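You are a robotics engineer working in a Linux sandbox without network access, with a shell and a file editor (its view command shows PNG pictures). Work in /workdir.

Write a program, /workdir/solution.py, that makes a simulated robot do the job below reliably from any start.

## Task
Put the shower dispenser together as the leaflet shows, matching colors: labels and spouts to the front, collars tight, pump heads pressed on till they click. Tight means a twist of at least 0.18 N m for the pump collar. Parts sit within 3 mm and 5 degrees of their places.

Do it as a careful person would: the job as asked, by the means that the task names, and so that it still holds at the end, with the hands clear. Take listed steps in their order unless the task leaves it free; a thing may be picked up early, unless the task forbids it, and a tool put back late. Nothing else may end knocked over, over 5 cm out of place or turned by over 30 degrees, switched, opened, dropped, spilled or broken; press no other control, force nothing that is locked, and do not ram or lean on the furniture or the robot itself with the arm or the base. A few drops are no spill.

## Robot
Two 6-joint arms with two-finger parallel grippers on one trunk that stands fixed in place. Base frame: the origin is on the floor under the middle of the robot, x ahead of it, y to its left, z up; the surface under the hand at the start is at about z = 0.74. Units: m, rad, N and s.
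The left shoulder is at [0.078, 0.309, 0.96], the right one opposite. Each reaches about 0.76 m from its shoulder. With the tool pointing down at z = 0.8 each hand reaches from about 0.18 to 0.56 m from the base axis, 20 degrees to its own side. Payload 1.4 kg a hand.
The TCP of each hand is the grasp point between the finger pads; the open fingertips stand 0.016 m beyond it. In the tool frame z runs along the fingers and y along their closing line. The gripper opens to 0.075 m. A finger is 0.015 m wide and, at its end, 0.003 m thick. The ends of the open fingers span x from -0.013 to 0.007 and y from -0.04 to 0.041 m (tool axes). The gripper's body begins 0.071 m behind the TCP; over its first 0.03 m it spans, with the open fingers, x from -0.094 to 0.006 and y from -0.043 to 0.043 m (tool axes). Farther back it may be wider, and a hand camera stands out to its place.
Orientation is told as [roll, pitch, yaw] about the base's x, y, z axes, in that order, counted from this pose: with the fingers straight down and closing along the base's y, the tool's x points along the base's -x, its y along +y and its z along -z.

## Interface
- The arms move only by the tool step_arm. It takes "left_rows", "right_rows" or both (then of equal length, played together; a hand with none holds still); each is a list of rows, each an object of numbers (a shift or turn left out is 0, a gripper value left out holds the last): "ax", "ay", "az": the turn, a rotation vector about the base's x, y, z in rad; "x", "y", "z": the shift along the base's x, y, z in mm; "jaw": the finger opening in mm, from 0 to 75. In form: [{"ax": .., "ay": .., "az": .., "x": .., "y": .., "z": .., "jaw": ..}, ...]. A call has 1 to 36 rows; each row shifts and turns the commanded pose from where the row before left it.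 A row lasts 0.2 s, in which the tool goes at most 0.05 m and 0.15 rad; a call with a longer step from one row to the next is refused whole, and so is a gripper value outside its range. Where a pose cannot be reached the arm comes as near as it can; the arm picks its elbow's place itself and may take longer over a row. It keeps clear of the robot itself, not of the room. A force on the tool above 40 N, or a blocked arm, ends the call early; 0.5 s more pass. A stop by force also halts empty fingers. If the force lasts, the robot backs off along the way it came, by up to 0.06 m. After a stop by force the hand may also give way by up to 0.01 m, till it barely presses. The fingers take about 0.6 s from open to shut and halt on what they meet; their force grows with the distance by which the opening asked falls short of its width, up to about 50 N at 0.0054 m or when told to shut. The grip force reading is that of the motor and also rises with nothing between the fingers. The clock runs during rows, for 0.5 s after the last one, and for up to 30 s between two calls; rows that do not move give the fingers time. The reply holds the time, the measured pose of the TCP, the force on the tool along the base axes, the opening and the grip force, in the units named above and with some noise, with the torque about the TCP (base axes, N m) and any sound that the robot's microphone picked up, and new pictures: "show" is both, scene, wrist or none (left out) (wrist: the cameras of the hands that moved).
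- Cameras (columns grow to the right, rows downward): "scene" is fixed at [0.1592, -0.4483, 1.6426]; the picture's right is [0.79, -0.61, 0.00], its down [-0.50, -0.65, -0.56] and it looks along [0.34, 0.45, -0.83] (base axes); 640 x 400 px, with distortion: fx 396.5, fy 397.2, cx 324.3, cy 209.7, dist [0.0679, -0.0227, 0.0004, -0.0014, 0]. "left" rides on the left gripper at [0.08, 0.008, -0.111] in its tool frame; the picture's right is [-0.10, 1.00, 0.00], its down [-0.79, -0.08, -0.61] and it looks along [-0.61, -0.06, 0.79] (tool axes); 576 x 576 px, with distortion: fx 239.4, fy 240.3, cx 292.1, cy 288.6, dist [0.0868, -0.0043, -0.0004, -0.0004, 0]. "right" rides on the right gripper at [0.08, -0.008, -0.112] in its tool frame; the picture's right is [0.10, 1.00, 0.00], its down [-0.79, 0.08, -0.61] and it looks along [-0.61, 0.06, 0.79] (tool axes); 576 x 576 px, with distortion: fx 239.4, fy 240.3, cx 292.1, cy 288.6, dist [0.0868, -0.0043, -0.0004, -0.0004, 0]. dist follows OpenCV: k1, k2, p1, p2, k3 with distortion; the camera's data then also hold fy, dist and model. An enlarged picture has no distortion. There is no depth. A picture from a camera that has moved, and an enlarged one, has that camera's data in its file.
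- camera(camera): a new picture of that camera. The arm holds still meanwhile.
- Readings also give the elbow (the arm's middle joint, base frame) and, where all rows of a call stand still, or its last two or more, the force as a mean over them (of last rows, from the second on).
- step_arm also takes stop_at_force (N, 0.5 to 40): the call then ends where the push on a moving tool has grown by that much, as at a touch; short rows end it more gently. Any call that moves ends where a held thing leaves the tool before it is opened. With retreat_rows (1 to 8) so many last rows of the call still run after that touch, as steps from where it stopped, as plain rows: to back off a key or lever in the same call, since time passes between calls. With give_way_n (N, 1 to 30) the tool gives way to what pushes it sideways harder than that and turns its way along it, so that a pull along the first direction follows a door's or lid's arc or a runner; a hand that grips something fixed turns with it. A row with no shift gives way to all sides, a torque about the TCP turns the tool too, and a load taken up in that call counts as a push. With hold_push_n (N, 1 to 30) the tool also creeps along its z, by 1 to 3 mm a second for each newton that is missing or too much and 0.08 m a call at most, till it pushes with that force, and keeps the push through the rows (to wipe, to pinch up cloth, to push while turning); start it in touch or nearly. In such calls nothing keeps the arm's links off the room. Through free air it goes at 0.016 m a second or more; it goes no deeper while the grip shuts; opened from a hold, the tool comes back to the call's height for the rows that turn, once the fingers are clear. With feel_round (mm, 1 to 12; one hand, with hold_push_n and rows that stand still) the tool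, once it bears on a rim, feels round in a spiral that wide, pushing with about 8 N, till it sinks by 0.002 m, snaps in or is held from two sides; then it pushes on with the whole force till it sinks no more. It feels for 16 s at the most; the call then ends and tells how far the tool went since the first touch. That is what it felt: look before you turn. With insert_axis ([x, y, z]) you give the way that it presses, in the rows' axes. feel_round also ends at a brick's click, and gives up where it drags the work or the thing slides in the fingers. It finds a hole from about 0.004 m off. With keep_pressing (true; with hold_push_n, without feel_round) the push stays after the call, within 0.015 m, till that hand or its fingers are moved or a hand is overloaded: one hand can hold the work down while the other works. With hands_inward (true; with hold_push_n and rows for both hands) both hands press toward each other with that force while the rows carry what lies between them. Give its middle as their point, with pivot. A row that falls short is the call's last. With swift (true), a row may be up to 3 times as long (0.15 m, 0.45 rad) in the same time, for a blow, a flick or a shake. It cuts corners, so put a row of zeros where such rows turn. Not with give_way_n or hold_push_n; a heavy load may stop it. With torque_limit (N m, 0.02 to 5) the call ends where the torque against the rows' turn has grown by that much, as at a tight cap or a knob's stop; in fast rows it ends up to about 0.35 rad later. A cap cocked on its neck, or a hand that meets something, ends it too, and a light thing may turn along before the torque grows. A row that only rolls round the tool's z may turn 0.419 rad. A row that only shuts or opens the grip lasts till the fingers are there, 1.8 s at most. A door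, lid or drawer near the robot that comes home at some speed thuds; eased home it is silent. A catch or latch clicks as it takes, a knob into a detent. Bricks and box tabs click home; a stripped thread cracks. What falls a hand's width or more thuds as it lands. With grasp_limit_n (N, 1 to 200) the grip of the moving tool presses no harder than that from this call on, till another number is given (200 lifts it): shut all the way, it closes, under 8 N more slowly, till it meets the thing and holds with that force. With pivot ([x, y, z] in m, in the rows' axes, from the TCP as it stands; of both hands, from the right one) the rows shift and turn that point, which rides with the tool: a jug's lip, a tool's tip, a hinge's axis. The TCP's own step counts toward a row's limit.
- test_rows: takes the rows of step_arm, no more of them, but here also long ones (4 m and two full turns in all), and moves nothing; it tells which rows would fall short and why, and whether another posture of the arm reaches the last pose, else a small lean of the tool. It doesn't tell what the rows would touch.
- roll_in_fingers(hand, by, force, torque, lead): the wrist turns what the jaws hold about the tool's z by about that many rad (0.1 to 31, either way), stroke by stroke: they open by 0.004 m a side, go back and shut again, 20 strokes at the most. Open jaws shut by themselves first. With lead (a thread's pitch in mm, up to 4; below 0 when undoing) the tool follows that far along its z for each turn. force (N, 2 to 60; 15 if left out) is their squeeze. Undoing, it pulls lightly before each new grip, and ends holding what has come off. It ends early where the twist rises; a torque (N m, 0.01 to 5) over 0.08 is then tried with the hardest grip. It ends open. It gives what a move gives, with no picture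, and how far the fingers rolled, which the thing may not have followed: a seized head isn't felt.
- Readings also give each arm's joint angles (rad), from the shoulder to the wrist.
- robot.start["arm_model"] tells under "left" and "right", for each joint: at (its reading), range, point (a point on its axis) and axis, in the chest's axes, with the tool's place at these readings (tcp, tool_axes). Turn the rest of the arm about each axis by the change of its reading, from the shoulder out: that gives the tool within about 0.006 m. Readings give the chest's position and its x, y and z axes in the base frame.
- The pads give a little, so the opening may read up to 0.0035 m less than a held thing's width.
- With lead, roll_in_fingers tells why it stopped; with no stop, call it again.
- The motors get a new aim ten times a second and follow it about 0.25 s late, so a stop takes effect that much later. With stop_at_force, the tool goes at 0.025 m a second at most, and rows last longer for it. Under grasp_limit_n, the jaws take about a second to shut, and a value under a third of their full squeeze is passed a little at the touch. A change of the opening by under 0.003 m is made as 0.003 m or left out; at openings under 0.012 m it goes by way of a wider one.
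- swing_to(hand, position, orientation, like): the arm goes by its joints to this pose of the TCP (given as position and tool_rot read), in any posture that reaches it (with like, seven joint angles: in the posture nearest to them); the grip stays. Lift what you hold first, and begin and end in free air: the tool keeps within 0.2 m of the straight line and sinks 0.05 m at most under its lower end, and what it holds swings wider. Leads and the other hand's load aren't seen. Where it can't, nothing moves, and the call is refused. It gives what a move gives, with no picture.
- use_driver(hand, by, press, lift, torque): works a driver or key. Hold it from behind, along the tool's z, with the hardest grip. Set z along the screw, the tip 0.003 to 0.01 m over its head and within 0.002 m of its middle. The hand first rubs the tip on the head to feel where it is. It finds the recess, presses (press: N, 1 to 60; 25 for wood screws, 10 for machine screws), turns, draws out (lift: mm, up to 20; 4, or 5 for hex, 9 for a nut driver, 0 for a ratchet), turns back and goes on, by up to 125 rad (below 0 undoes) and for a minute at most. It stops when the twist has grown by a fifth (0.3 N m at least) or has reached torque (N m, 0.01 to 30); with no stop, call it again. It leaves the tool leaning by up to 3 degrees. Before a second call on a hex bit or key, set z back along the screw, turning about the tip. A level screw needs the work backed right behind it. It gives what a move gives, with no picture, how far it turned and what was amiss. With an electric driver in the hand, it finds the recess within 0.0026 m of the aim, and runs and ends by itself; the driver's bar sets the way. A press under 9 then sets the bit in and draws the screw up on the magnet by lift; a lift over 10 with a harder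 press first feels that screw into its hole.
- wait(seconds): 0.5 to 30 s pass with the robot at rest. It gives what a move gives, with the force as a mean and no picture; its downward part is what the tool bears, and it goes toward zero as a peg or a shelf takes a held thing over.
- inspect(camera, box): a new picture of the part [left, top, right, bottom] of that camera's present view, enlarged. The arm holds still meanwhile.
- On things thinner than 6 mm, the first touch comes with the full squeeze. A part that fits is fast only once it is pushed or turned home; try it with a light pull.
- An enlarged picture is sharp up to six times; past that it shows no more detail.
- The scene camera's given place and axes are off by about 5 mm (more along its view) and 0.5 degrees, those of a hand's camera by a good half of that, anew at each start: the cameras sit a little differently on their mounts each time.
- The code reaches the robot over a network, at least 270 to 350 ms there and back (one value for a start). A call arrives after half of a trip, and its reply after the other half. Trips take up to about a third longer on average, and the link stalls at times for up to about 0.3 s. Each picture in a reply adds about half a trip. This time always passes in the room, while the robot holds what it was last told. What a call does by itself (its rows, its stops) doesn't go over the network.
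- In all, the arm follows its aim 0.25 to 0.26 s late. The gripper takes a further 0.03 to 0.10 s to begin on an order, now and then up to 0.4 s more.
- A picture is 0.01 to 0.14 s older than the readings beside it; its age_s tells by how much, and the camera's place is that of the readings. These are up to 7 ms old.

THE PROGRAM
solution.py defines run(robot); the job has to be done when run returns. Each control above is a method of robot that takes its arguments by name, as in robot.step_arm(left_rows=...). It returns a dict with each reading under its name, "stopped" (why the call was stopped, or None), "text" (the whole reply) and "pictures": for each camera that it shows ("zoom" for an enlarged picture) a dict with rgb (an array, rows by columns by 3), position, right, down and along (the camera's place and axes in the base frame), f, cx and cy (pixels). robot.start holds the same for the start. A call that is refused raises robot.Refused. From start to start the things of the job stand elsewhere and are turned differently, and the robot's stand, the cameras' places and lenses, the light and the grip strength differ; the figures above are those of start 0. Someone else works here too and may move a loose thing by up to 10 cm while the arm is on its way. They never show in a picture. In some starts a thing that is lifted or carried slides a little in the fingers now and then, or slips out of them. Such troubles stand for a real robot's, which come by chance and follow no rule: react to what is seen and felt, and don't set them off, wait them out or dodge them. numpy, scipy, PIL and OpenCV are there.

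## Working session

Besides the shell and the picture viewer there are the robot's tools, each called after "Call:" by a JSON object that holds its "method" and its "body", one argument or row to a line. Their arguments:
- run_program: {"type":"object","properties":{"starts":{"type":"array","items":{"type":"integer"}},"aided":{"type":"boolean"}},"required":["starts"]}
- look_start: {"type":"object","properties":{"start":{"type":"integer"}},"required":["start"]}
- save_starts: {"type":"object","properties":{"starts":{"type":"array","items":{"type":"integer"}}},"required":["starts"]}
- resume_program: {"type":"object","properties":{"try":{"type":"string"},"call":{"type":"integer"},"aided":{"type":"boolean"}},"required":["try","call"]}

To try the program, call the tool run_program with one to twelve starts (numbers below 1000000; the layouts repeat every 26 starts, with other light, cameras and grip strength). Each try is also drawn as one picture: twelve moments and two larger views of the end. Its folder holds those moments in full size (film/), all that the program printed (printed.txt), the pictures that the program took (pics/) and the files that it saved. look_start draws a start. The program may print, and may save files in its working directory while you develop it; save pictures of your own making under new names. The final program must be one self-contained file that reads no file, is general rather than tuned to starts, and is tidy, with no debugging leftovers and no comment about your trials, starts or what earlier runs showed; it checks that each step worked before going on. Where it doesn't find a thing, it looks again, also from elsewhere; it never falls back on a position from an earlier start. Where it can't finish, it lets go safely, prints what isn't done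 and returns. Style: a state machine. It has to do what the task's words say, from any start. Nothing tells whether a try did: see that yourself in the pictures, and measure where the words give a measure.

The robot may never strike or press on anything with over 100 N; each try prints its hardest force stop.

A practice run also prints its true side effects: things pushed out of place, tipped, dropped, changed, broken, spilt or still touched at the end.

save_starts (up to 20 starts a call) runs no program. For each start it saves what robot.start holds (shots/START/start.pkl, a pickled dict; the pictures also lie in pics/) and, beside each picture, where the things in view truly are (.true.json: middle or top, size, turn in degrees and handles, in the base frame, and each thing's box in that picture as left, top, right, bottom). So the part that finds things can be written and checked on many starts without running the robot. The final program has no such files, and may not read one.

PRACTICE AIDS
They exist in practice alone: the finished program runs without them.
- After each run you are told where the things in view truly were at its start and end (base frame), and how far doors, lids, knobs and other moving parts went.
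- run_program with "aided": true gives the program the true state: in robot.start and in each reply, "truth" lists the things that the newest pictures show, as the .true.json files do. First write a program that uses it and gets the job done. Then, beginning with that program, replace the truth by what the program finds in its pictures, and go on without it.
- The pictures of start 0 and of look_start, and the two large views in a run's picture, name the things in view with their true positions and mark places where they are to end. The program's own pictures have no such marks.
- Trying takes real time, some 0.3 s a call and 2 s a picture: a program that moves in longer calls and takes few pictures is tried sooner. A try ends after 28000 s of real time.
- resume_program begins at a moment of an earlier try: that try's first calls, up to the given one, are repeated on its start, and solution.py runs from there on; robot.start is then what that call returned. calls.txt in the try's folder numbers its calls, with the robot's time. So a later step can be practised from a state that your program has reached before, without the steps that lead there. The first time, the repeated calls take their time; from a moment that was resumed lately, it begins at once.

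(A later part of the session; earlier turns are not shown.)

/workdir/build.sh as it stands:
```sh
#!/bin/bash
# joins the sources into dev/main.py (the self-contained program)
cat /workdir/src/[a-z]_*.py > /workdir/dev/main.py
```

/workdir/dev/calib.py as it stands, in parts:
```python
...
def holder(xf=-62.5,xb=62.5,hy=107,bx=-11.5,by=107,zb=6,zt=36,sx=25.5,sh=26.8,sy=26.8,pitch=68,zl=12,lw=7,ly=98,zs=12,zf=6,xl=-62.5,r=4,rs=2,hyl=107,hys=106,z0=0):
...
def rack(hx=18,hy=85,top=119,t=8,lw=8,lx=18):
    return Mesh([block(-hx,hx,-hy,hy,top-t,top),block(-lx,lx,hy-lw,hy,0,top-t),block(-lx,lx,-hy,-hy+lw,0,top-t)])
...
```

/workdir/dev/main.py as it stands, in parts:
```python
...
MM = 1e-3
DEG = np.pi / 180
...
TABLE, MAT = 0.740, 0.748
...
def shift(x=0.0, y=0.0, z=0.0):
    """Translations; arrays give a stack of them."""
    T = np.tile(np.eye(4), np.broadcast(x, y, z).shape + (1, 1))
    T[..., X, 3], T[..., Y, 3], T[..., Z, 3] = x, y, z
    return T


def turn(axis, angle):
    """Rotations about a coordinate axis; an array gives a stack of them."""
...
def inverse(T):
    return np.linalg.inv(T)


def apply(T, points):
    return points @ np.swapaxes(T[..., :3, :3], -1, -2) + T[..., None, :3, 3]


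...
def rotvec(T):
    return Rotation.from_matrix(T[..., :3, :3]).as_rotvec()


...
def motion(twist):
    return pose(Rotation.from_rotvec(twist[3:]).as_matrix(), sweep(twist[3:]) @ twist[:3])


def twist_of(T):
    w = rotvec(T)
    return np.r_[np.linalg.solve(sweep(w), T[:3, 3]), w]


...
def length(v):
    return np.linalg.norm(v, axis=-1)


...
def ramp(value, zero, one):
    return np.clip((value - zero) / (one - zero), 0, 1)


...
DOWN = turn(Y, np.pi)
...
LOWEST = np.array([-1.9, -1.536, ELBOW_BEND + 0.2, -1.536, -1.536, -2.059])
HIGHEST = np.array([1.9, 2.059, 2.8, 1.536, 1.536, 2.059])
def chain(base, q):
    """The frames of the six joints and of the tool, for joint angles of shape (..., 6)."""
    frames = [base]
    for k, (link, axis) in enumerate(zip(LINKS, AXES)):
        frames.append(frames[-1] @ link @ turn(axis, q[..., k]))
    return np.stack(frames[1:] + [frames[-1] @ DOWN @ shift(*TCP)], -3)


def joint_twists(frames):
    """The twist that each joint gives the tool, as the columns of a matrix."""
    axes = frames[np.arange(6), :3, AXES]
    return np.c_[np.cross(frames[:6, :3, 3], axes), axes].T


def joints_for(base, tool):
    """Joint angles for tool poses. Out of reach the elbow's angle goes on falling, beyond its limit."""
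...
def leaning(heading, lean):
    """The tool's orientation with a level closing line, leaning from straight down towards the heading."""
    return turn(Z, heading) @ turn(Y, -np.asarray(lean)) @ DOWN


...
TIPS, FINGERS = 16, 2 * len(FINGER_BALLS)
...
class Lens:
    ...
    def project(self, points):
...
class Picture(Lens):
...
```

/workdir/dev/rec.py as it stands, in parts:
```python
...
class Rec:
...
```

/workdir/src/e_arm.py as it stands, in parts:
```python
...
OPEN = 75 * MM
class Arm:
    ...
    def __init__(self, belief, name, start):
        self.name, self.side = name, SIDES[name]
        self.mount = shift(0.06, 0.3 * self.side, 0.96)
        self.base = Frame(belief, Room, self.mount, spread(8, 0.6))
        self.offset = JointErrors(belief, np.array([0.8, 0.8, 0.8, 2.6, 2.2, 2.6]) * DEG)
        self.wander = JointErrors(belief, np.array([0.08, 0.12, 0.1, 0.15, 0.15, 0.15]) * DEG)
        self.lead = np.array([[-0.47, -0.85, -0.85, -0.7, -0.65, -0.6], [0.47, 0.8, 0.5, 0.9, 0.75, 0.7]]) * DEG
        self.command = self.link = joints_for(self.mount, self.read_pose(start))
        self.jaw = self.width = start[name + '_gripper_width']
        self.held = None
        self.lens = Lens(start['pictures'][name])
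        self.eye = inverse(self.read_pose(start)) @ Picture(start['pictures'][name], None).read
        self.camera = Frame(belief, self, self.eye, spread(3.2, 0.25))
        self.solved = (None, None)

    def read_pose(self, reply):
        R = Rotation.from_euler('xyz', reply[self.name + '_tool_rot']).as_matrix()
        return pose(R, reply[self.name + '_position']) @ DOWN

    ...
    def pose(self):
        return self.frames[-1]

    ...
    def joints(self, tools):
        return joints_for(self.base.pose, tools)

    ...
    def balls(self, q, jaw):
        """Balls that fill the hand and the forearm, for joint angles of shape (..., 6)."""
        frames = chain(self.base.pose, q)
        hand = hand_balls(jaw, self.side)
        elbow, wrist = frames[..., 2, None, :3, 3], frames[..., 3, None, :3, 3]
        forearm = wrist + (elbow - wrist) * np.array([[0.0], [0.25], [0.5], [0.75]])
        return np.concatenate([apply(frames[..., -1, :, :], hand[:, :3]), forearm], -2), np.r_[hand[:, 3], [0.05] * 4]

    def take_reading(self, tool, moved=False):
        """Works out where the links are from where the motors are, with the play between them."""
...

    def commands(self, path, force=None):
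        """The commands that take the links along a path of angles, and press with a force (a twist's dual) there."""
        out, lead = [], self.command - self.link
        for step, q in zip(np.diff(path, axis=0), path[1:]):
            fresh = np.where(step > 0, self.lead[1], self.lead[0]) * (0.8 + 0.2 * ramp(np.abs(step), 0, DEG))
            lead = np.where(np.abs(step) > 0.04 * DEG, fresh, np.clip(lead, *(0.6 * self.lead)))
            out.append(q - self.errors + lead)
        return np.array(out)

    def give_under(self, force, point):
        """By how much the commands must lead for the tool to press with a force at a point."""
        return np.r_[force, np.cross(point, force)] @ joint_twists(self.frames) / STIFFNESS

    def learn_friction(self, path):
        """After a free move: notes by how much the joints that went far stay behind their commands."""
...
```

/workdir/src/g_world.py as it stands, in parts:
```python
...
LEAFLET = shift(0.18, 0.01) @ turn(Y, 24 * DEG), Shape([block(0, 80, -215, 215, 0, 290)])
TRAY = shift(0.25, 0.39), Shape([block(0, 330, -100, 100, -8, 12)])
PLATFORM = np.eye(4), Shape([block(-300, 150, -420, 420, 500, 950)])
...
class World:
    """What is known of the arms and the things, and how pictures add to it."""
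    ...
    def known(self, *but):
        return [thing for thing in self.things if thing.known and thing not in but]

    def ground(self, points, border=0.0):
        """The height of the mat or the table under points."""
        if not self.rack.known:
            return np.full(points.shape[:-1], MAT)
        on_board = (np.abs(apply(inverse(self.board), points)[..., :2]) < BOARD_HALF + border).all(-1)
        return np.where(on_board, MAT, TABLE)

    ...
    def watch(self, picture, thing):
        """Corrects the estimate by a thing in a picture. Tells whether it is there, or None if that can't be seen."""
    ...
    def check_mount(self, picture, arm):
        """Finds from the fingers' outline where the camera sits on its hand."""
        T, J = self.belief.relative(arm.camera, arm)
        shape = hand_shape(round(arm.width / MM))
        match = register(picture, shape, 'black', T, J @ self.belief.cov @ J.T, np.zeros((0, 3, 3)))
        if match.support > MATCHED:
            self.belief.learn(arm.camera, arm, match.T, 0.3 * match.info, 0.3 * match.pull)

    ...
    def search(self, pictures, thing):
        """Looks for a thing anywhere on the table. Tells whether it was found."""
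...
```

```bash
cd /workdir; cat t.py dev/dbg.py dev/rec.py; cat solution.py | head -60; ls runs; ls runs/007_start2 runs/007_start2/* | head -80
```

```text
from dev.dbg import *
for s in (7,10,2,4):
    L=rec.load(f'runs/007_start{s}/rec.pkl');st=rec.unpack(L[0][3]);w=World(st);A={a.name:a for a in w.arms}
    for a in w.arms:
        w.check_mount(Picture(st['pictures'][a.name],a.camera),a);print('mount',twist_of(inverse(a.eye)@a.camera.local)[:3]*1e3,end=' ')
    print();truth={(t['name'],tuple(t['centre'])):t for l in L for t in l[3]['truth']};ims=[];seen=set()
    for n,name,kw,r,tag in L[1:58]:
        r=rec.unpack(r)
        for a in w.arms:
            for row in kw.get(a.name+'_rows',[]):
                T=chain(a.mount,a.command)[-1];T=pose(Rotation.from_rotvec([row.get(k,0) for k in('ax','ay','az')]).as_matrix()@T[:3,:3],T[:3,3]+np.array([row.get(k,0) for k in 'xyz'])*MM);a.command=joints_for(a.mount,T)
            if name=='step_arm': a.take_reading(a.read_pose(r),True)
        if name=='camera':
            a=A[kw['camera']];p=Picture(r['pictures'][a.name],a.camera);a.take_reading(p.read@inverse(a.eye));t0=time.process_time()
            before=inverse(a.camera.pose)@w.holder.pose
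            if not w.holder.known: res=w.search([p],w.holder)
            else: res=w.watch(p,w.holder)
            m=w.match(p,w.holder);d=twist_of(inverse(before)@inverse(a.camera.pose)@w.holder.pose)
            t1=time.process_time()-t0
            print('%s%.2f:%.1f'%('' if res else 'X',m.support,length(d[:3])*1e3),end=' ')
            if a.name in seen and w.holder.known and n%8<2:
                for t in w.things[1:]:
                    if t.kind is not PUMP: w.watch(p,t) if t.known else w.search([p],t)
                ims.append(draw(w,p,n));print('[%.2f %.1fs]'%(t1,time.process_time()-t0),end=' ')
            seen.add(a.name)
    print();print(fmt(compare(w,list(truth.values()))))
    if s==int(sys.argv[1]): save(ims[:6],scale=.85)
"""development helpers for main.py"""
import sys,pickle,json,time
sys.path.insert(0,'/workdir/dev')
import numpy as np,cv2
import main as M
from main import *
import rec
from PIL import Image
np.set_printoptions(precision=2,suppress=True,linewidth=200)
def save(ims,out='/workdir/v/a.png',cols=3,scale=1):
    if scale!=1: ims=[cv2.resize(i,None,fx=scale,fy=scale,interpolation=cv2.INTER_AREA) for i in ims]
    h=max(i.shape[0] for i in ims);w=max(i.shape[1] for i in ims);rows=(len(ims)+cols-1)//cols
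    A=np.zeros((rows*h,min(cols,len(ims))*w,3),np.uint8)
    for k,i in enumerate(ims): A[k//cols*h:k//cols*h+i.shape[0],k%cols*w:k%cols*w+i.shape[1]]=i
    Image.fromarray(A).save(out)
def draw(w,pic,text='',things=None,gamma=.75,hands=False):
    im=np.uint8(255*(pic.rgb/255)**gamma).copy()
    items=[(t.pose,t.shape,t) for t in (things or w.known())]+[(a.pose,hand_shape(round(a.width/MM)),None) for a in w.arms if hands]
    for P,shape,t in items:
        T=inverse(pic.camera.pose)@P
        X_,n,rim=outline(pic,shape,T,w.blockers(pic.camera,t) if t else np.zeros((0,3,3)),most=200)
        for p in pic.project(apply(T,X_)): cv2.circle(im,(int(p[0]*16),int(p[1]*16)),10,(255,0,0) if t and t.tint not in('orange','wood') else (0,60,255),-1,cv2.LINE_AA,4)
    cv2.putText(im,str(text),(4,22),0,.7,(0,0,0),4);cv2.putText(im,str(text),(4,22),0,.7,(255,255,0),2)
    return im
NAMES={'holder':'holder','trough':'trough','yoke':'yoke','teal bottle':'shampoo','purple bottle':'conditioner','orange bottle':'body wash','teal head':'teal pump','purple head':'purple pump','orange head':'orange pump','pump':'dip tube','collar':'collar'}
def compare(w,truth):
    """errors against the truth, after matching the holders"""
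    H=[t for t in truth if 'holder' in t['name']]
    G=np.eye(4)
    if H and w.holder.known: G=shift(*H[0]['centre'][:2],MAT)@turn(Z,np.radians(H[0]['yaw']+90))@inverse(w.holder.pose)
    out={}
    for t in w.things:
        key=NAMES.get(t.name) or NAMES.get(t.name.split()[0])
        c=[x for x in truth if key and key in x['name']]
        if not c: continue
        if not t.known: out[t.name]=None;continue
        P=G@t.pose;ce=apply(P,t.shape.centre[None])[0];x=min(c,key=lambda x:length(ce-x['centre']))
        per={BOTTLE_:360 for BOTTLE_ in ()}.get(0) or (360 if t.kind in(BOTTLE,HEAD) else 180)
        dy=0 if t.kind in(PUMP,COLLAR) or x['tilt']>30 else (np.degrees(np.arctan2(P[1,0],P[0,0]))-90-x['yaw']+per/2)%per-per/2
        out[t.name]=np.r_[(ce-x['centre'])*1e3,dy,np.degrees(t.tilt)-x['tilt']]
    return out
def fmt(e): return ' | '.join('%s %s'%(k,'--' if v is None else ' '.join('%.1f'%x for x in v)) for k,v in e.items())
"""Development only: records every call and reply."""
import time, pickle, cv2, numpy as np
def pack(r):
    r = dict(r)
    ps = {}
    for k, p in (r.get('pictures') or {}).items():
        p = dict(p); p['png'] = cv2.imencode('.png', p.pop('rgb'), [cv2.IMWRITE_PNG_COMPRESSION, 1])[1]; ps[k] = p
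    r['pictures'] = ps
    return r
def unpack(r):
    r = dict(r); ps = {}
    for k, p in r['pictures'].items():
        p = dict(p); p['rgb'] = cv2.imdecode(p.pop('png'), 1); ps[k] = p
    r['pictures'] = ps
    return r
class Rec:
    def __init__(self, robot, path='rec.pkl'):
        self._r = robot; self.Refused = robot.Refused; self.start = robot.start
        self._f = open(path, 'wb'); self.n = 0; self.tag = None; self.last = robot.start
        self._put('start', {}, robot.start)
    def _put(self, name, kw, r):
        pickle.dump((self.n, name, kw, pack(r), self.tag), self._f); self._f.flush()
    def __getattr__(self, name):
        def call(**kw):
            self.n += 1
            t = time.time(); r = getattr(self._r, name)(**kw); r['real'] = time.time() - t; r['cpu'] = time.process_time()
            self._put(name, kw, r); self.last = r
            return r
        return call
def load(path):
    out = []
    with open(path, 'rb') as f:
        while True:
            try: out.append(pickle.load(f))
            except EOFError: return out
import sys,time,os,pickle;sys.path.insert(0,'/workdir/dev')
from simple import *
from rec import Rec
np.set_printoptions(precision=2,suppress=True,linewidth=200)
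d=np.radians
def run(robot):
    s=int(os.getcwd().split('start')[-1]);j=s//26
    robot=Rec(robot);h='right'
    R=Arm(robot,h)
    T=tool([0.44,-0.09,0.90],d(30),d(38))
    R.go(T,hold=1)
    q0=ik(h,T)[0];log=[]
    def to(q,n=1,hold=0):
        R.play(R.rows(fk(h,q),n=n)+[{'x':0}]*hold);qr=ik(h,R.at)[0];log.append((robot.n,robot.tag,q.copy(),qr));return qr
    q=q0.copy()
    if j<5:
        robot.tag='sweep';q[j]-=d(2);to(q);q[j]+=d(1);to(q)
        for st in [.3]*6+[-.25]*12+[.25]*9:
            q[j]+=d(st);to(q);robot.inspect(camera=h,box=[230,170,350,290])
    rng=np.random.default_rng(s)
    up,dn=d(np.array([.45,.6,.3,1.,.6,.55])),-d(np.array([.45,.8,1.,.5,.6,.55]))
    qr=ik(h,R.at)[0];goal=qr.copy()
    for k in range(14 if j<5 else 24):
        G=fk(h,goal);G[:3,3]=T[:3,3]+rng.uniform(-1,1,3)*(.002 if k%2 else .02)*(1 if k%2==0 else 0)+(G[:3,3]-T[:3,3]+rng.uniform(-.002,.002,3) if k%2 else 0);goal=ik(h,G)[0];es=[]
        for it in range(3):
            robot.tag=('goal',goal.copy(),it)
            e=goal-qr;c=np.where(e>d(.05),goal+up,np.where(e<-d(.05),goal+dn,qr+(up+dn)/2))
            q2=to(c,n=2 if np.abs(e).max()>.02 else 1,hold=j%2);m=q2-qr
            up=np.where((m>d(.1)),up+.6*(c-q2-up),np.where((e>d(.05))&(m<d(.03)),up+d(.08),up))
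            dn=np.where((m<-d(.1)),dn+.6*(c-q2-dn),np.where((e<-d(.05))&(m>-d(.03)),dn-d(.08),dn))
            qr=q2;es.append(round(float(np.linalg.norm(R.at[:3,3]-G[:3,3])*1e3),1))
        print(es,end=' ')
    print(np.degrees(up),np.degrees(dn))
    pickle.dump(log,open('log.pkl','wb'))
002_start0
003_start7
004_start7
005_start7
006_start7
007_start10
007_start2
007_start4
007_start7
008_start7
009_start111
009_start137
009_start33
009_start59
009_start7
009_start85
runs/007_start2/calls.txt
runs/007_start2/film.png
runs/007_start2/printed.txt
runs/007_start2/rec.pkl
runs/007_start2/solution.py

runs/007_start2:
calls.txt
film
film.png
pics
printed.txt
rec.pkl
solution.py

runs/007_start2/film:
00_0s.png
01_11s.png
02_16s.png
03_30s.png
04_44s.png
05_57s.png
06_64s.png
07_76s.png
08_87s.png
09_100s.png
10_106s.png
11_117s.png

runs/007_start2/pics:
000_left.json
000_left.png
000_right.json
000_right.png
000_scene.json
000_scene.png
005_left.json
005_left.png
008_left.json
008_left.png
010_left.json
010_left.png
013_left.json
013_left.png
015_left.json
015_left.png
018_left.json
018_left.png
020_left.json
020_left.png
023_left.json
023_left.png
026_left.json
026_left.png
028_left.json
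028_left.png
030_left.json
030_left.png
033_left.json
033_left.png
039_right.json
039_right.png
041_right.json
041_right.png
044_right.json
044_right.png
046_right.json
046_right.png
049_right.json
049_right.png
051_right.json
051_right.png
053_right.json
053_right.png
056_right.json
056_right.png
059_right.json
059_right.png
061_right.json
061_right.png
```

View /workdir/start0/pics/000_scene.png

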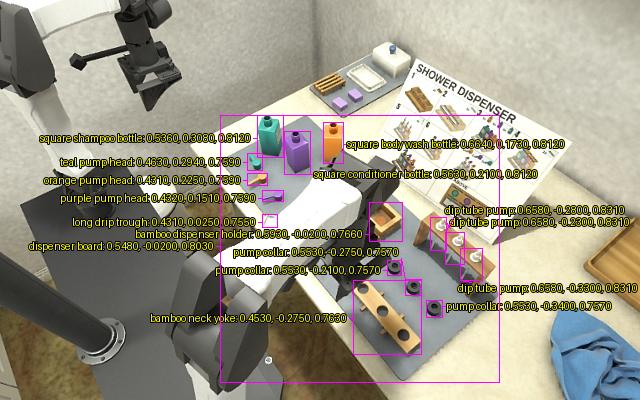

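```bash
cd /workdir; ./build.sh; time python3 t.py 2
```

```text
mount [-1.55  1.33 -6.94] mount [-3.59 -2.95 -4.19] 
0.55:875.3 0.60:3.0 0.68:2.4 [0.20 2.8s] 0.62:1.8 0.64:1.7 0.69:3.2 0.65:0.5 [0.19 1.6s] 0.69:0.6 0.68:0.5 0.57:3.5 0.61:1.0 [0.19 1.6s] 0.66:0.6 0.64:12.4 0.64:4.1 [0.12 1.5s] 0.63:3.2 0.62:1.3 0.63:0.5 0.62:0.5 [0.16 1.2s] 0.61:1.6 0.70:2.1 0.61:0.5 0.67:3.5 [0.17 1.3s] 0.68:1.7 0.70:0.8 
holder 0.0 0.0 0.0 0.0 0.0 | teal bottle 1.3 4.7 -2.9 -179.0 2.0 | purple bottle 5.8 10.9 -5.2 -1.4 3.3 | orange bottle 42.3 -4.2 -41.9 -1.7 91.8 | yoke -0.2 -0.1 0.3 -0.1 0.1 | trough -- | pump 1 -- | pump 2 -- | pump 3 -- | collar 1 -0.0 -0.3 0.2 0.0 0.3 | collar 2 -0.3 -0.3 0.1 0.0 0.1 | collar 3 -0.2 0.1 0.8 0.0 0.1 | teal head -1.4 1.4 0.2 1.6 0.0 | purple head -0.3 0.5 0.6 0.6 0.0 | orange head -0.9 1.5 0.3 0.7 0.1
mount [-0.59 -3.07  0.01] mount [ 0.22 -1.64 -1.95] 
X0.00:0.0 0.64:910.5 0.70:4.4 [0.17 2.4s] 0.67:3.9 0.67:0.8 0.71:2.0 0.67:1.7 [0.13 1.2s] 0.66:2.2 0.63:1.4 0.68:2.2 0.66:0.6 [0.14 1.1s] 0.72:0.5 0.65:12.9 0.68:1.9 [0.18 1.0s] 0.64:2.5 0.66:1.9 0.69:2.9 0.68:0.3 [0.14 0.8s] 0.67:1.0 0.68:1.7 0.67:0.8 0.69:0.5 [0.17 0.8s] 0.67:0.5 0.69:1.1 
holder 0.0 -0.0 0.0 0.0 0.0 | teal bottle 0.8 0.6 -0.3 -0.2 0.2 | purple bottle 1.4 1.8 -0.4 0.5 1.5 | orange bottle 1.0 0.2 -0.3 0.5 0.3 | yoke -0.4 -0.5 0.3 -0.2 0.1 | trough -- | pump 1 -- | pump 2 -- | pump 3 -- | collar 1 -0.0 -0.4 0.2 0.0 0.2 | collar 2 -0.3 -0.1 0.4 0.0 0.3 | collar 3 -0.3 -0.2 0.5 0.0 0.2 | teal head -0.1 1.6 0.0 -0.3 0.0 | purple head 0.8 0.5 0.1 -0.3 0.1 | orange head 0.5 1.6 0.2 1.0 0.0
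mount [ 0.61 -2.5  -1.83] mount [ 0.45 -4.73  0.58] 
0.67:911.5 0.69:1.2 0.62:3.8 [0.18 2.4s] 0.64:3.4 0.66:1.4 0.66:4.0 0.66:0.8 [0.18 2.0s] 0.63:1.1 0.66:1.0 0.62:1.8 0.68:0.7 [0.14 1.6s] 0.69:0.5 0.71:14.2 0.64:3.0 [0.15 1.2s] 0.66:3.4 0.61:0.9 0.62:1.9 0.68:1.2 [0.17 0.8s] 0.67:2.4 0.64:1.5 0.65:0.7 0.63:0.4 [0.14 0.8s] 0.63:2.1 0.69:1.1 
holder 0.0 0.0 -0.0 0.0 0.0 | teal bottle 21.5 34.1 -33.2 -138.9 91.0 | purple bottle 2.1 5.1 -2.8 0.0 -0.7 | orange bottle 1.1 0.5 -0.3 0.0 0.4 | yoke 442.8 722.2 -2.4 87.6 0.3 | trough 261.8 503.6 -7.3 -22.2 0.2 | pump 1 -- | pump 2 -- | pump 3 -- | collar 1 -0.0 -0.3 0.5 0.0 0.3 | collar 2 -- | collar 3 -- | teal head 0.6 -0.8 0.6 6.2 0.1 | purple head 21.2 10.3 0.6 -88.3 0.1 | orange head --
mount [-1.25  0.65  1.16] mount [-4.62 -0.85  2.52] 
0.68:913.8 0.65:21.7 0.71:2.0 [0.13 2.0s] 0.73:1.3 0.62:0.7 0.67:1.3 0.77:1.7 [0.15 0.8s] 0.66:1.4 0.71:1.0 0.65:2.3 0.68:1.9 [0.14 0.9s] 0.61:1.6 0.74:13.0 0.63:3.5 [0.17 1.3s] 0.67:0.9 0.68:1.6 0.61:0.7 0.62:2.7 [0.14 0.6s] 0.66:2.8 0.60:1.5 0.62:0.7 0.61:1.6 [0.15 0.7s] 0.63:1.2 0.60:1.0 
holder 0.0 -0.0 -0.0 0.0 0.0 | teal bottle 7.1 54.3 -10.7 -99.3 7.6 | purple bottle 89.7 237.0 -63.0 115.1 85.3 | orange bottle 56.1 -455.0 -31.0 -64.2 70.1 | yoke -1.1 -0.5 1.4 0.1 0.2 | trough -17.0 -512.7 -7.7 -29.2 0.2 | pump 1 -- | pump 2 -- | pump 3 -- | collar 1 -0.8 -0.1 0.5 0.0 0.2 | collar 2 -0.4 -2.1 -0.5 0.0 0.0 | collar 3 -0.4 -1.6 -0.4 0.0 0.0 | teal head -0.9 1.6 0.2 5.0 0.0 | purple head -1.2 3.7 -0.4 -0.9 0.1 | orange head 11.6 -13.6 0.4 77.3 0.1
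real	0m38.099s
user	0m49.741s
sys	0m0.280s
```

View /workdir/v/a.png

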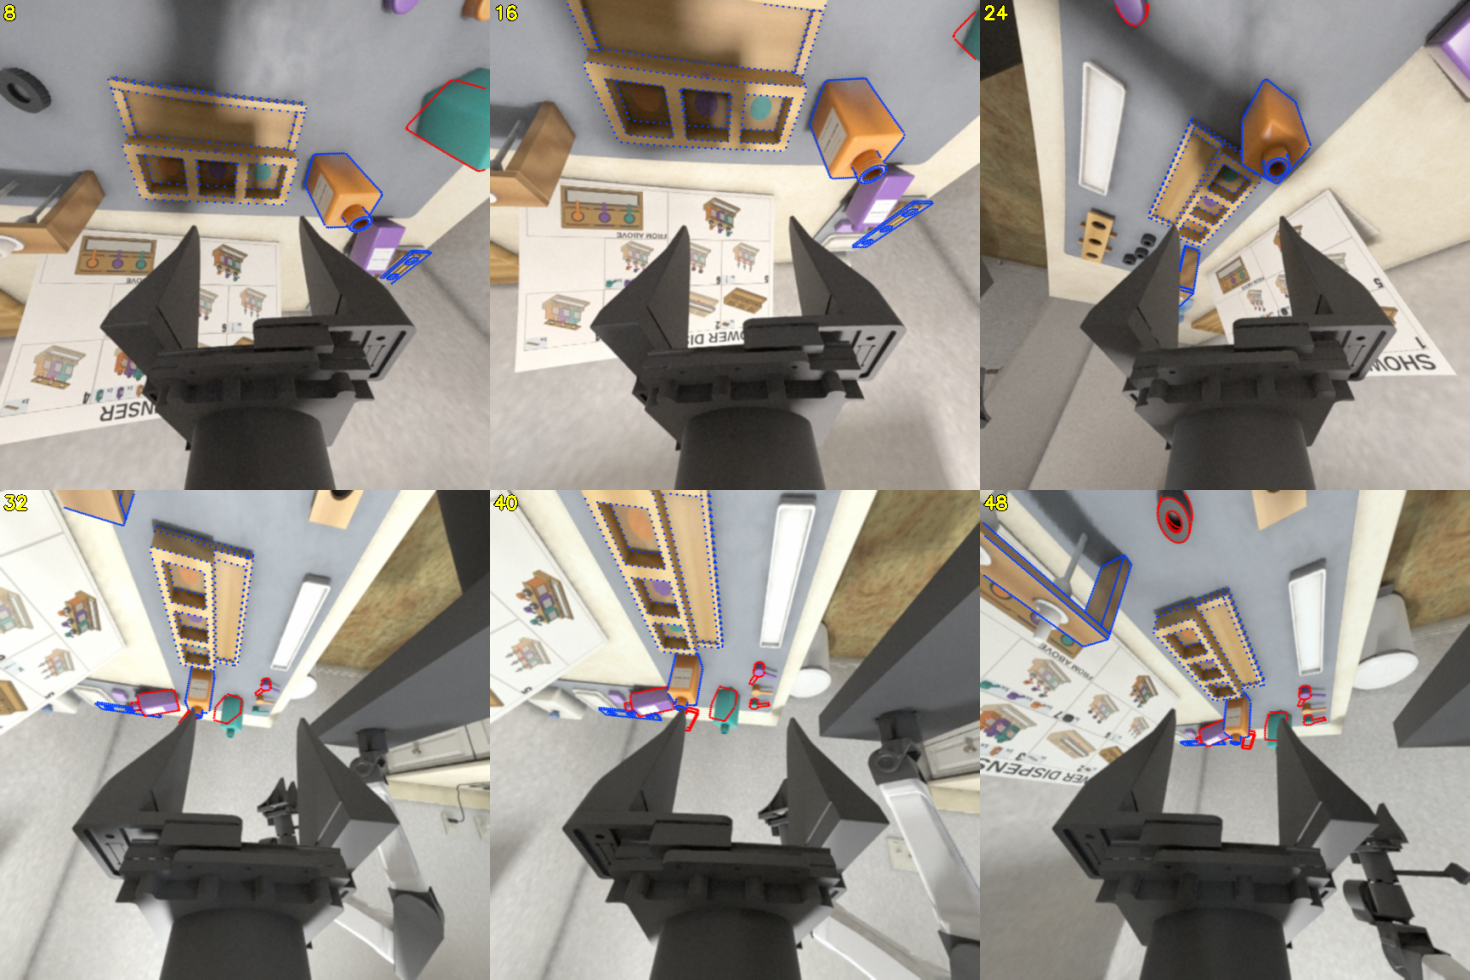

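```bash
cd /workdir; cat > src/h_planner.py <<'EOF'
# ------------------------------------------------------------------------------------------------------ planning

FINGER_ROOM, RELEASE_ROOM = 9 * MM, 5 * MM
TIPS_OVER = 28 * MM
VIEW_TILT = 13 * DEG


def resample(corners, parts):
    """Cuts a path at evenly spaced places, where each of its legs counts as so many parts."""
    total = np.r_[0, np.cumsum(parts)]
    places = np.linspace(0, total[-1], int(np.ceil(total[-1])) + 1)
    return np.stack([np.interp(places, total, column) for column in np.transpose(corners)], 1)


def opening(width, room):
    return min(OPEN, width + 2 * room)


@dataclass
class Move:
    """An arm's way to take a thing to a pose: the grip is the tool's pose in the thing's frame."""
    arm: Arm
    grip: np.ndarray
    width: float
    target: np.ndarray
    final: bool
    worth: float


class Planner:
    """Chooses grips, places and ways that the arms can reach and that keep them clear of everything."""

    def __init__(self, world):
        self.world = world

    def gaps(self, points, radii, *but):
        """How far balls are from the table and from the things that stand on it."""
        world = self.world
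        bodies = [(thing.pose, thing.shape) for thing in world.known(*but) if not world.carried(thing)] + [PLATFORM]
        if world.rack.known:
            bodies += [(world.board @ T, shape) for T, shape in (LEAFLET, TRAY)]
        gap = points[..., Z] - world.ground(points, 0.01)
        for T, shape in bodies:
            local = apply(inverse(T), points)
            near = length(local - shape.centre) < shape.radius + radii + 0.05
            gap[near] = np.minimum(gap[near], shape.distance(local[near]))
        return gap - radii

    def body(self, arm, q):
        """Balls that fill an arm and what it holds."""
        points, radii = arm.balls(q, arm.jaw)
        if arm.held is None:
            return points, radii
        load = apply(arm.tools(q) @ arm.held.local, arm.held.shape.points)
        return np.concatenate([points, load], -2), np.r_[radii, np.full(load.shape[-2], 2 * MM)]

    def apart(self, arm, q, other_q=None):
        """How far an arm is from the other one."""
        other = self.world.other(arm)
        (a, ra), (b, rb) = self.body(arm, q), self.body(other, other.q if other_q is None else other_q)
        a, b = a[..., TIPS - 2:, None, :], b.reshape(-1, len(rb), 3)[:, TIPS - 2:].reshape(-1, 3)
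        rb = np.resize(rb[TIPS - 2:], len(b))
        return (length(a - b) - ra[TIPS - 2:, None] - rb).min((-1, -2))

    def room(self, arm, q):
        return np.minimum(self.gaps(*self.body(arm, q)).min(-1), self.apart(arm, q) - 0.02)

    def raised(self, arm, q, height, inward):
        """Joint angles that have the tool higher and nearer to the shoulder, leaning as it may."""
        q = q.copy()
        step = np.array([-inward * np.cos(q[0]), -inward * np.sin(q[0]), height]) / 5
        for _ in range(5):
            frames = chain(arm.base.pose, q)
            twists = joint_twists(frames)[:, 1:4]
            J = np.vstack([twists[:3] + np.cross(twists[3:].T, frames[-1, :3, 3]).T, 0.06 * twists[3:]])
            q[1:4] += np.linalg.solve(J.T @ J + 0.001 * np.eye(3), J.T @ np.r_[step, 0, 0, 0])
            q[1:4] = np.clip(q, LOWEST + 0.1, HIGHEST - 0.1)[1:4]
        return q

    def route(self, arm, goal):
        """The corners of a free way to some joint angles, or None."""
        best = (-4 * MM, None)
        ends = self.room(arm, np.array([arm.q, goal]))
        for inward, height in [(0, 0)] + [(i, h) for i in (0, 0.07, 0.15) for h in (0.04, 0.08, 0.13, 0.19, 0.26)]:
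            top = min(arm.pose[Z, 3], arm.tools(goal)[Z, 3]) + height
            corners = np.array([arm.q] + [self.raised(arm, q, max(top - arm.tools(q)[Z, 3], 0.3 * height), inward)
                                          for q in (arm.q, goal) if height] + [goal])
            q = resample(corners, np.abs(np.diff(corners, axis=0)) @ [35, 35, 30, 15, 12, 7] + 0.01)
            gone = np.r_[0, np.cumsum(length(np.diff(arm.tools(q)[:, :3, 3], axis=0)))]
            need = np.minimum(0.035, np.minimum(ends[0] + 0.3 * gone, ends[1] + 0.3 * (gone[-1] - gone)) - 2 * MM)
            room = self.room(arm, q)
            if (room >= need).all():
                return corners
            best = max(best, (np.min(room - np.minimum(need, 0.012)), corners), key=lambda way: way[0])
        return best[1]

    def viewpoints(self, arm, target, elevations, distances):
        """Joint angles from which an arm's camera has a point in view, with the camera's places."""
        heading, elevation, distance = (a.ravel() for a in np.meshgrid(np.arange(-130, 131, 10) * DEG,
                                                                       np.array(elevations) * DEG, distances))
        sight = leaning(heading, np.pi / 2 - elevation)[:, :3, Z]
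        places = target - sight * distance[:, None]
        q = arm.joints(shift(*places.T) @ leaning(heading, np.pi / 2 - elevation - VIEW_TILT) @ shift(*-arm.eye[:3, 3]))
        q, places = (a[arm.margin(q) > 8 * DEG] for a in (q, places))
        points, radii = self.body(arm, q)
        free = (self.gaps(points, radii).min(-1) > 0.04) & ((points[..., Z] - radii).min(-1) > 0.93)
        return q[free], places[free]

    def rate(self, arm, thing, tools, widths, room, rise):
        """How good tool poses on a thing are, with the way up from them; minus infinity where they are of no use."""
        shape, tools = tools.shape[:-2], tools.reshape(-1, 4, 4)
        widths, worth = np.broadcast_to(widths, shape).ravel(), np.full(len(tools), -np.inf)
        fit = np.nonzero((tools[:, Z, Z] < 0.1) & (np.abs(tools[:, Z, Y]) < 0.4))[0]
        q = arm.joints(shift(z=np.array([0.0, 0.3, 0.65, 1.0]) * rise) @ tools[fit, None])
        margin = arm.margin(q).min(1)
        fit, q, margin = (a[margin > 2.5 * DEG] for a in (fit, q, margin))
        for width in np.unique(widths[fit]):
            k = widths[fit] == width
            gap = self.gaps(*arm.balls(q[k], opening(width, room)), thing).min(1)
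            tips, rest = gap[:, :TIPS].min(1), gap[:, TIPS:].min(1)
            value = (ramp(margin[k], 0, 14 * DEG) ** 0.5 + ramp(rest, 0, 0.015) ** 0.5 + 0.5 * ramp(tips, -0.004, 0.004)
                     + 0.5 * -tools[fit[k], Z, Z] - 0.25 * q[k, 0, 4] ** 2 - 2 * tools[fit[k], Z, Y] ** 2)
            worth[fit[k]] = np.where((rest > 2.5 * MM) & (tips > -4 * MM), value, -np.inf)
        return worth.reshape(shape)

    def takes(self, arm, thing, poses, chosen=slice(None)):
        """How good each grip is to pick a thing up at each of some poses."""
        kind = thing.kind
        return kind.merits[chosen] + self.rate(arm, thing, poses[:, None] @ kind.grips[chosen], kind.widths[chosen],
                                               FINGER_ROOM, kind.lift)

    def gives(self, arm, thing, poses, grips, widths, rise):
        """For each grip, how good it is to put a thing down at each of some poses."""
        return self.rate(arm, thing, poses[:, None] @ grips, widths, RELEASE_ROOM, max(rise, 0.02) + 0.012)

    def free_places(self, thing, rest):
        """Poses of a thing at rest on free parts of the mat, a few places with many yaws each."""
        world = self.world
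        x, y = (a.ravel() for a in np.meshgrid(np.arange(-0.12, 0.11, 0.02), np.arange(-0.34, 0.35, 0.02)))
        spots = apply(world.board, np.c_[x, y, np.full(x.size, 0.012)])
        room = np.minimum(self.gaps(spots + [0, 0, 0.1], 0.0, thing), 0.09)
        for other in world.known(thing):
            room = np.minimum(room, other.shape.distance(apply(inverse(other.pose), spots)))
        centre = apply(rest.pose, thing.shape.centre[None])[0]
        turned = turn(Z, np.arange(0, 360, 20) * DEG) @ shift(*-centre[:2]) @ rest.pose
        poses = []
        for _ in range(7):
            spot = spots[np.argmax(room)]
            room = np.where(length(spots - spot) < 0.075, -1, room)
            there = shift(*spot[:2], MAT) @ turned
            points = apply(there, thing.shape.points)
            on_mat = (world.ground(points, 0.005) == MAT).all(1)
            points[..., Z] = np.maximum(points[..., Z], MAT + 0.014)
            poses += list(there[on_mat & (self.gaps(points, 0.0, thing).min(1) > 0.0135)])
        return np.array(poses).reshape(-1, 4, 4)

    def options(self, thing):
        """For each arm that can take a thing as it is: the grips, their widths and their worth."""
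        for arm in self.world.arms:
            if arm.held is thing:
                return [(arm, inverse(thing.local)[None], np.array([arm.width]), np.zeros(1))]
        found = []
        for arm in self.world.arms:
            worth = self.takes(arm, thing, thing.pose[None])[0] - thing.failures
            best = np.argsort(-worth)[:min(160, np.isfinite(worth).sum())]
            found += [(arm, thing.kind.grips[best], thing.kind.widths[best], worth[best])] if len(best) else []
        return found

    def best_move(self, thing, options, poses, bonus, rise, final):
        moves = []
        for arm, grips, widths, worth in options:
            total = self.gives(arm, thing, poses, grips, widths, rise) + worth + bonus[:, None]
            if np.isfinite(total).any():
                i, j = np.unravel_index(np.argmax(total), total.shape)
                moves.append(Move(arm, grips[j], widths[j], poses[i], final, total[i, j]))
        return max(moves, key=lambda move: move.worth, default=None)

    def onward(self, thing, poses, goals, rise):
        """For poses on the way, the worth of the best move from each of them to a goal."""
        kind, best = thing.kind, np.full(len(poses), -np.inf)
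        for arm in self.world.arms:
            worth = self.gives(arm, thing, goals, kind.grips, kind.widths, rise).max(0) + kind.merits
            chosen = np.argsort(-worth)[:min(60, np.isfinite(worth).sum())]
            if len(chosen) and len(poses):
                best = np.maximum(best, (self.takes(arm, thing, poses, chosen) + worth[chosen]).max(1))
        return best

    def move(self, thing, goal, stops=()):
        """The next move of a thing towards its goal: straight there, or to where it can be taken anew. Stops are
        the poses where a thing that cannot stand may be left."""
        kind, options = thing.kind, self.options(thing)
        goals = goal @ turn(Z, np.array(kind.yaws) * DEG)
        direct = self.best_move(thing, options, goals, np.zeros(len(goals)), kind.entry, True)
        if direct or not options:
            return direct
        if len(stops):
            poses = np.vstack([stop @ turn(Z, np.array(kind.yaws) * DEG) for stop in stops])
            return self.best_move(thing, options, poses, self.onward(thing, poses, goals, kind.entry), kind.entry, False)
        upright = self.free_places(thing, kind.stages[0])
        handy = np.max([np.sort(self.takes(arm, thing, upright, kind.usual), 1)[:, -6] for arm in self.world.arms], 0)
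        onward = np.maximum(self.onward(thing, upright, goals, kind.entry), handy - 6 + upright[:, X, X])
        move = self.best_move(thing, options, upright, onward, 0.0, False)
        if move or len(kind.stages) < 2:
            return move
        flat = self.free_places(thing, kind.stages[1])
        return self.best_move(thing, options, flat, self.onward(thing, flat, upright[::3], 0.0), 0.0, False)
EOF
cat > src/i_driver.py <<'EOF'
# ------------------------------------------------------------------------------------------- moving and looking

ROW_KEYS = ('x', 'y', 'z', 'ax', 'ay', 'az')
MOST_ROWS, ROW_SHIFT, ROW_TURN = 36, 0.049, 0.147


class Trouble(Exception):
    """Something did not go as planned; the job takes stock and tries again."""


class Driver:
    """Sends the arms along paths of joint angles, and takes the pictures."""

    def __init__(self, robot, world, planner):
        self.robot, self.world, self.planner = robot, world, planner
        self.reply = robot.start

    def note(self, reply, arm):
        self.reply = reply
        for each in self.world.arms:
            each.take_reading(each.read_pose(reply), moved=each is arm)
            each.width = reply[each.name + '_gripper_width']

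    def send(self, arm, commands, jaw=None, **options):
        """Plays joint commands as rows. Tells why the arm was stopped, if it was."""
        corners = np.vstack([arm.command, np.clip(commands, LOWEST, HIGHEST)])
        tools = chain(arm.mount, corners)[:, -1]
        parts = np.ceil(np.maximum(*(size / most for size, most in zip(steps_of(tools), (ROW_SHIFT, ROW_TURN)))) * 1.05)
        path = resample(corners, np.maximum(parts, 1))
        while len(path) > 1:
            part, path = path[:MOST_ROWS + 1], path[MOST_ROWS:]
            tools = chain(arm.mount, part)[:, -1]
            steps = np.c_[np.diff(tools[:, :3, 3], axis=0) / MM, rotvec(tools[1:] @ inverse(tools[:-1]))]
            rows = [dict(zip(ROW_KEYS, step)) for step in steps.tolist()]
            if jaw is not None:
                rows[0]['jaw'], arm.jaw = float(jaw / MM), jaw
            reply = self.robot.step_arm(**{arm.name + '_rows': rows}, **options)
            arm.command = part[-1]
            if reply['stopped']:
                dense = resample(part, np.full(len(part) - 1, 20))
                arm.command = dense[np.argmin(length(dense - joints_for(arm.mount, arm.read_pose(reply))))]
                arm.adrift = True
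            self.note(reply, arm)
            if reply['stopped']:
                return reply['stopped']
        return None

    def follow(self, arm, path, jaw=None):
        """Takes the links along a path that starts where they are."""
        stopped = self.send(arm, arm.commands(path), jaw)
        if stopped:
            raise Trouble(f'the {arm.name} arm was stopped: {stopped}')

    def travel(self, arm, goal, jaw=None):
        """Goes to some joint angles by a free way, slower where there is little room."""
        self.regain(arm)
        corners = self.planner.route(arm, goal)
        if corners is None:
            raise Trouble(f'no free way for the {arm.name} arm')
        q = resample(corners, np.abs(np.diff(corners, axis=0)).max(1) / 0.04 + 0.01)
        pace = 0.35 + 0.55 * ramp(self.planner.room(arm, q), 0.01, 0.05)
        pace[[0, -1]] = 0.15
        shifts, turns = steps_of(arm.tools(q))
        path = resample(q, np.maximum(shifts / ROW_SHIFT, turns / ROW_TURN) * 2 / (pace[1:] + pace[:-1]) + 1e-3)
        self.follow(arm, path, jaw)
        arm.learn_friction(path)

    def regain(self, arm):
        """After a stop the command is known only roughly; a swing in free air sets it anew."""
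        if arm.adrift and self.planner.room(arm, arm.q[None])[0] > 0.015:
            arm.command = np.clip(arm.link, LOWEST, HIGHEST)
            T = chain(arm.mount, arm.command)[-1]
            angles = Rotation.from_matrix((T @ inverse(DOWN))[:3, :3]).as_euler('xyz')
            self.note(self.robot.swing_to(hand=arm.name, position=T[:3, 3].tolist(), orientation=angles.tolist()), arm)
            arm.adrift = False

    def line(self, arm, tools, pace=0.012):
        """The path along straight lines through some tool poses, with so many metres to a row."""
        path, T = [arm.q], arm.pose
        for goal in tools:
            step = twist_of(inverse(T) @ goal)
            rows = int(max(length(step[:3]), 0.2 * length(step[3:])) / pace) + 1
            path += [arm.joints(T @ motion(step * k / rows)) for k in range(1, rows + 1)]
            T = goal
        if arm.margin(np.array(path[1:])).min() < -1.5 * DEG:
            raise Trouble(f'out of the reach of the {arm.name} arm')
        return np.array(path)

    def glide(self, arm, *tools, pace=0.012, jaw=None):
        self.follow(arm, self.line(arm, tools, pace), jaw)

    def settle(self, arm, tool, point, tolerance, tries=4):
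        """Brings the tool to a pose in small steps, till a point of the tool's frame is there. Gives what is left."""
        for k in range(tries + 1):
            miss = (arm.pose - tool) @ np.r_[point, 1]
            left = max(length(miss[:2]), 0.5 * abs(miss[Z]), 0.025 * length(rotvec(inverse(tool) @ arm.pose)))
            if left < tolerance * (1 + 0.1 * k) or k == tries:
                return left
            self.glide(arm, tool)

    def set_jaw(self, arm, jaw, **options):
        self.send(arm, arm.command[None], jaw, **options)

    def picture(self, arm, points=None, border=0.0):
        """A picture from a hand's camera, enlarged to some points with a border round them."""
        if points is None:
            raw = self.robot.camera(camera=arm.name)['pictures'][arm.name]
        else:
            P = apply(inverse(arm.camera.pose), points)
            uv = np.clip(arm.lens.project(P), 0, arm.lens.size)
            pixels = 4 + border * arm.lens.f[0] / max(np.median(P[:, Z]), 0.05)
            half = np.clip(np.ptp(uv, axis=0).max() / 2 + pixels, 48, arm.lens.size.min() / 2)
            middle = np.clip((uv.min(0) + uv.max(0)) / 2, half, arm.lens.size - half)
            box = np.r_[middle - half, middle + half].round().astype(int).tolist()
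            raw = self.robot.inspect(camera=arm.name, box=box)['pictures']['zoom']
        picture = Picture(raw, arm.camera)
        arm.take_reading(picture.read @ inverse(arm.eye))
        return picture


def steps_of(tools):
    """How far a tool shifts and turns from pose to pose."""
    return length(np.diff(tools[:, :3, 3], axis=0)), length(rotvec(tools[1:] @ inverse(tools[:-1])))


EOF
python3 - <<'EOF'
import re
p='/workdir/src/e_arm.py';s=open(p).read()
s=s.replace("        self.held = None\n","        self.held, self.adrift = None, False\n")
a=s.index("    def commands(self");b=s.index("    def give_under")
s=s[:a]+'''    def commands(self, path):
        """The commands that take the links along a path of angles. A joint that is to go on keeps at least the lead
        at which it sticks now."""
        out, lead = [], self.command - self.link
        for step, q in zip(np.diff(path, axis=0), path[1:]):
            fresh = np.where(step > 0, self.lead[1], self.lead[0]) * (0.8 + 0.2 * ramp(np.abs(step), 0, DEG))
            stuck = (np.abs(step) < DEG) & (lead * fresh > fresh ** 2) & (np.abs(lead) < 2.5 * DEG)
            moving = np.where(stuck, lead, fresh)
            lead = np.where(np.abs(step) > 0.04 * DEG, moving, np.clip(lead, *(0.6 * self.lead)))
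            out.append(q - self.errors + lead)
        return np.array(out)

'''+s[b:]
open(p,'w').write(s)
p='/workdir/src/g_world.py';s=open(p).read()
s=s.replace('''    def ground(self''','''    def carried(self, thing):
        return any(arm.held is thing for arm in self.arms)

    def ground(self''')
open(p,'w').write(s)
EOF
cat >> src/h_planner.py <<'EOF'


EOF
cat > solution.py <<'EOF'
import sys,os;sys.path.insert(0,'/workdir/dev')
from main import *
from rec import Rec
def run(robot):
    robot=Rec(robot);w=World(robot.start);pl=Planner(w);d=Driver(robot,w,pl);L,R=w.arms
    def disc(c,r,h=.13):
        a=np.arange(8)*np.pi/4;return np.array([c+[r*np.cos(x),r*np.sin(x),z] for x in a for z in(0,h*.5)])
    def goto(arm,c,el=(50,65),dist=(.38,.45)):
        q,pl_=pl.viewpoints(arm,c,el,dist)
        ok=pl.apart(arm,q)>.08
        q=q[ok];cost=np.abs(q-arm.q).max(1)+.5*np.abs(q[:,4])-2*arm.side*np.minimum(arm.side*arm.tools(q)[:,1,3],.2)*arm.side
        d.travel(arm,q[np.argmin(cost)])
    for a in w.arms:
        robot.tag='mount';p=d.picture(a,apply(a.pose,np.array([[0,.05,.016],[0,-.05,.016],[-.05,.05,-.03],[-.05,-.05,-.03]])),.01);w.check_mount(p,a)
    for a in w.arms:
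        c=np.array([.5,.05,MAT]);goto(a,c);robot.tag='first';p=d.picture(a,disc(c,.24))
        print(w.watch(p,w.holder) if w.holder.known else w.search([p],w.holder),end=' ')
    H=w.holder.pose[:3,3] if w.holder.known else np.array([.52,.05,MAT])
    for a,regs in((R,[(-.07,0,.16),(-.05,-.26,.17)]),(L,[(-.07,0,.16),(-.05,.24,.17),(.1,.3,.17)])):
        for k,(x,y,r) in enumerate(regs):
            c=H+[x,y,0]
            if k: goto(a,c)
            robot.tag=('region',k);d.picture(a,disc(c,r))
    print(robot.last.get('time_s'),np.degrees(L.lead).round(2).tolist())
EOF
./build.sh; python3 -c "
import sys;sys.path.insert(0,'dev')
from dbg import *
st=pickle.load(open('shots/2/start.pkl','rb'));w=World(st);pl=Planner(w)
for a in w.arms:
  for c in ([.5,.05,MAT],[.45,.26*a.side,MAT],[.7,.3*a.side,MAT],[.37,.37*a.side,MAT]):
    t=time.time();q,p=pl.viewpoints(a,np.array(c),(50,65),(.38,.45));ok=pl.apart(a,q)>.08;q=q[ok];r=pl.route(a,q[0]) if len(q) else None;print(len(q),None if r is None else len(r),time.time()-t)
"
```

```text
20 2 0.00761866569519043
35 2 0.009058713912963867
8 2 0.010420799255371094
35 2 0.010631322860717773
11 2 0.009629249572753906
35 2 0.009928226470947266
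8 2 0.007670402526855469
35 2 0.008267879486083984
```

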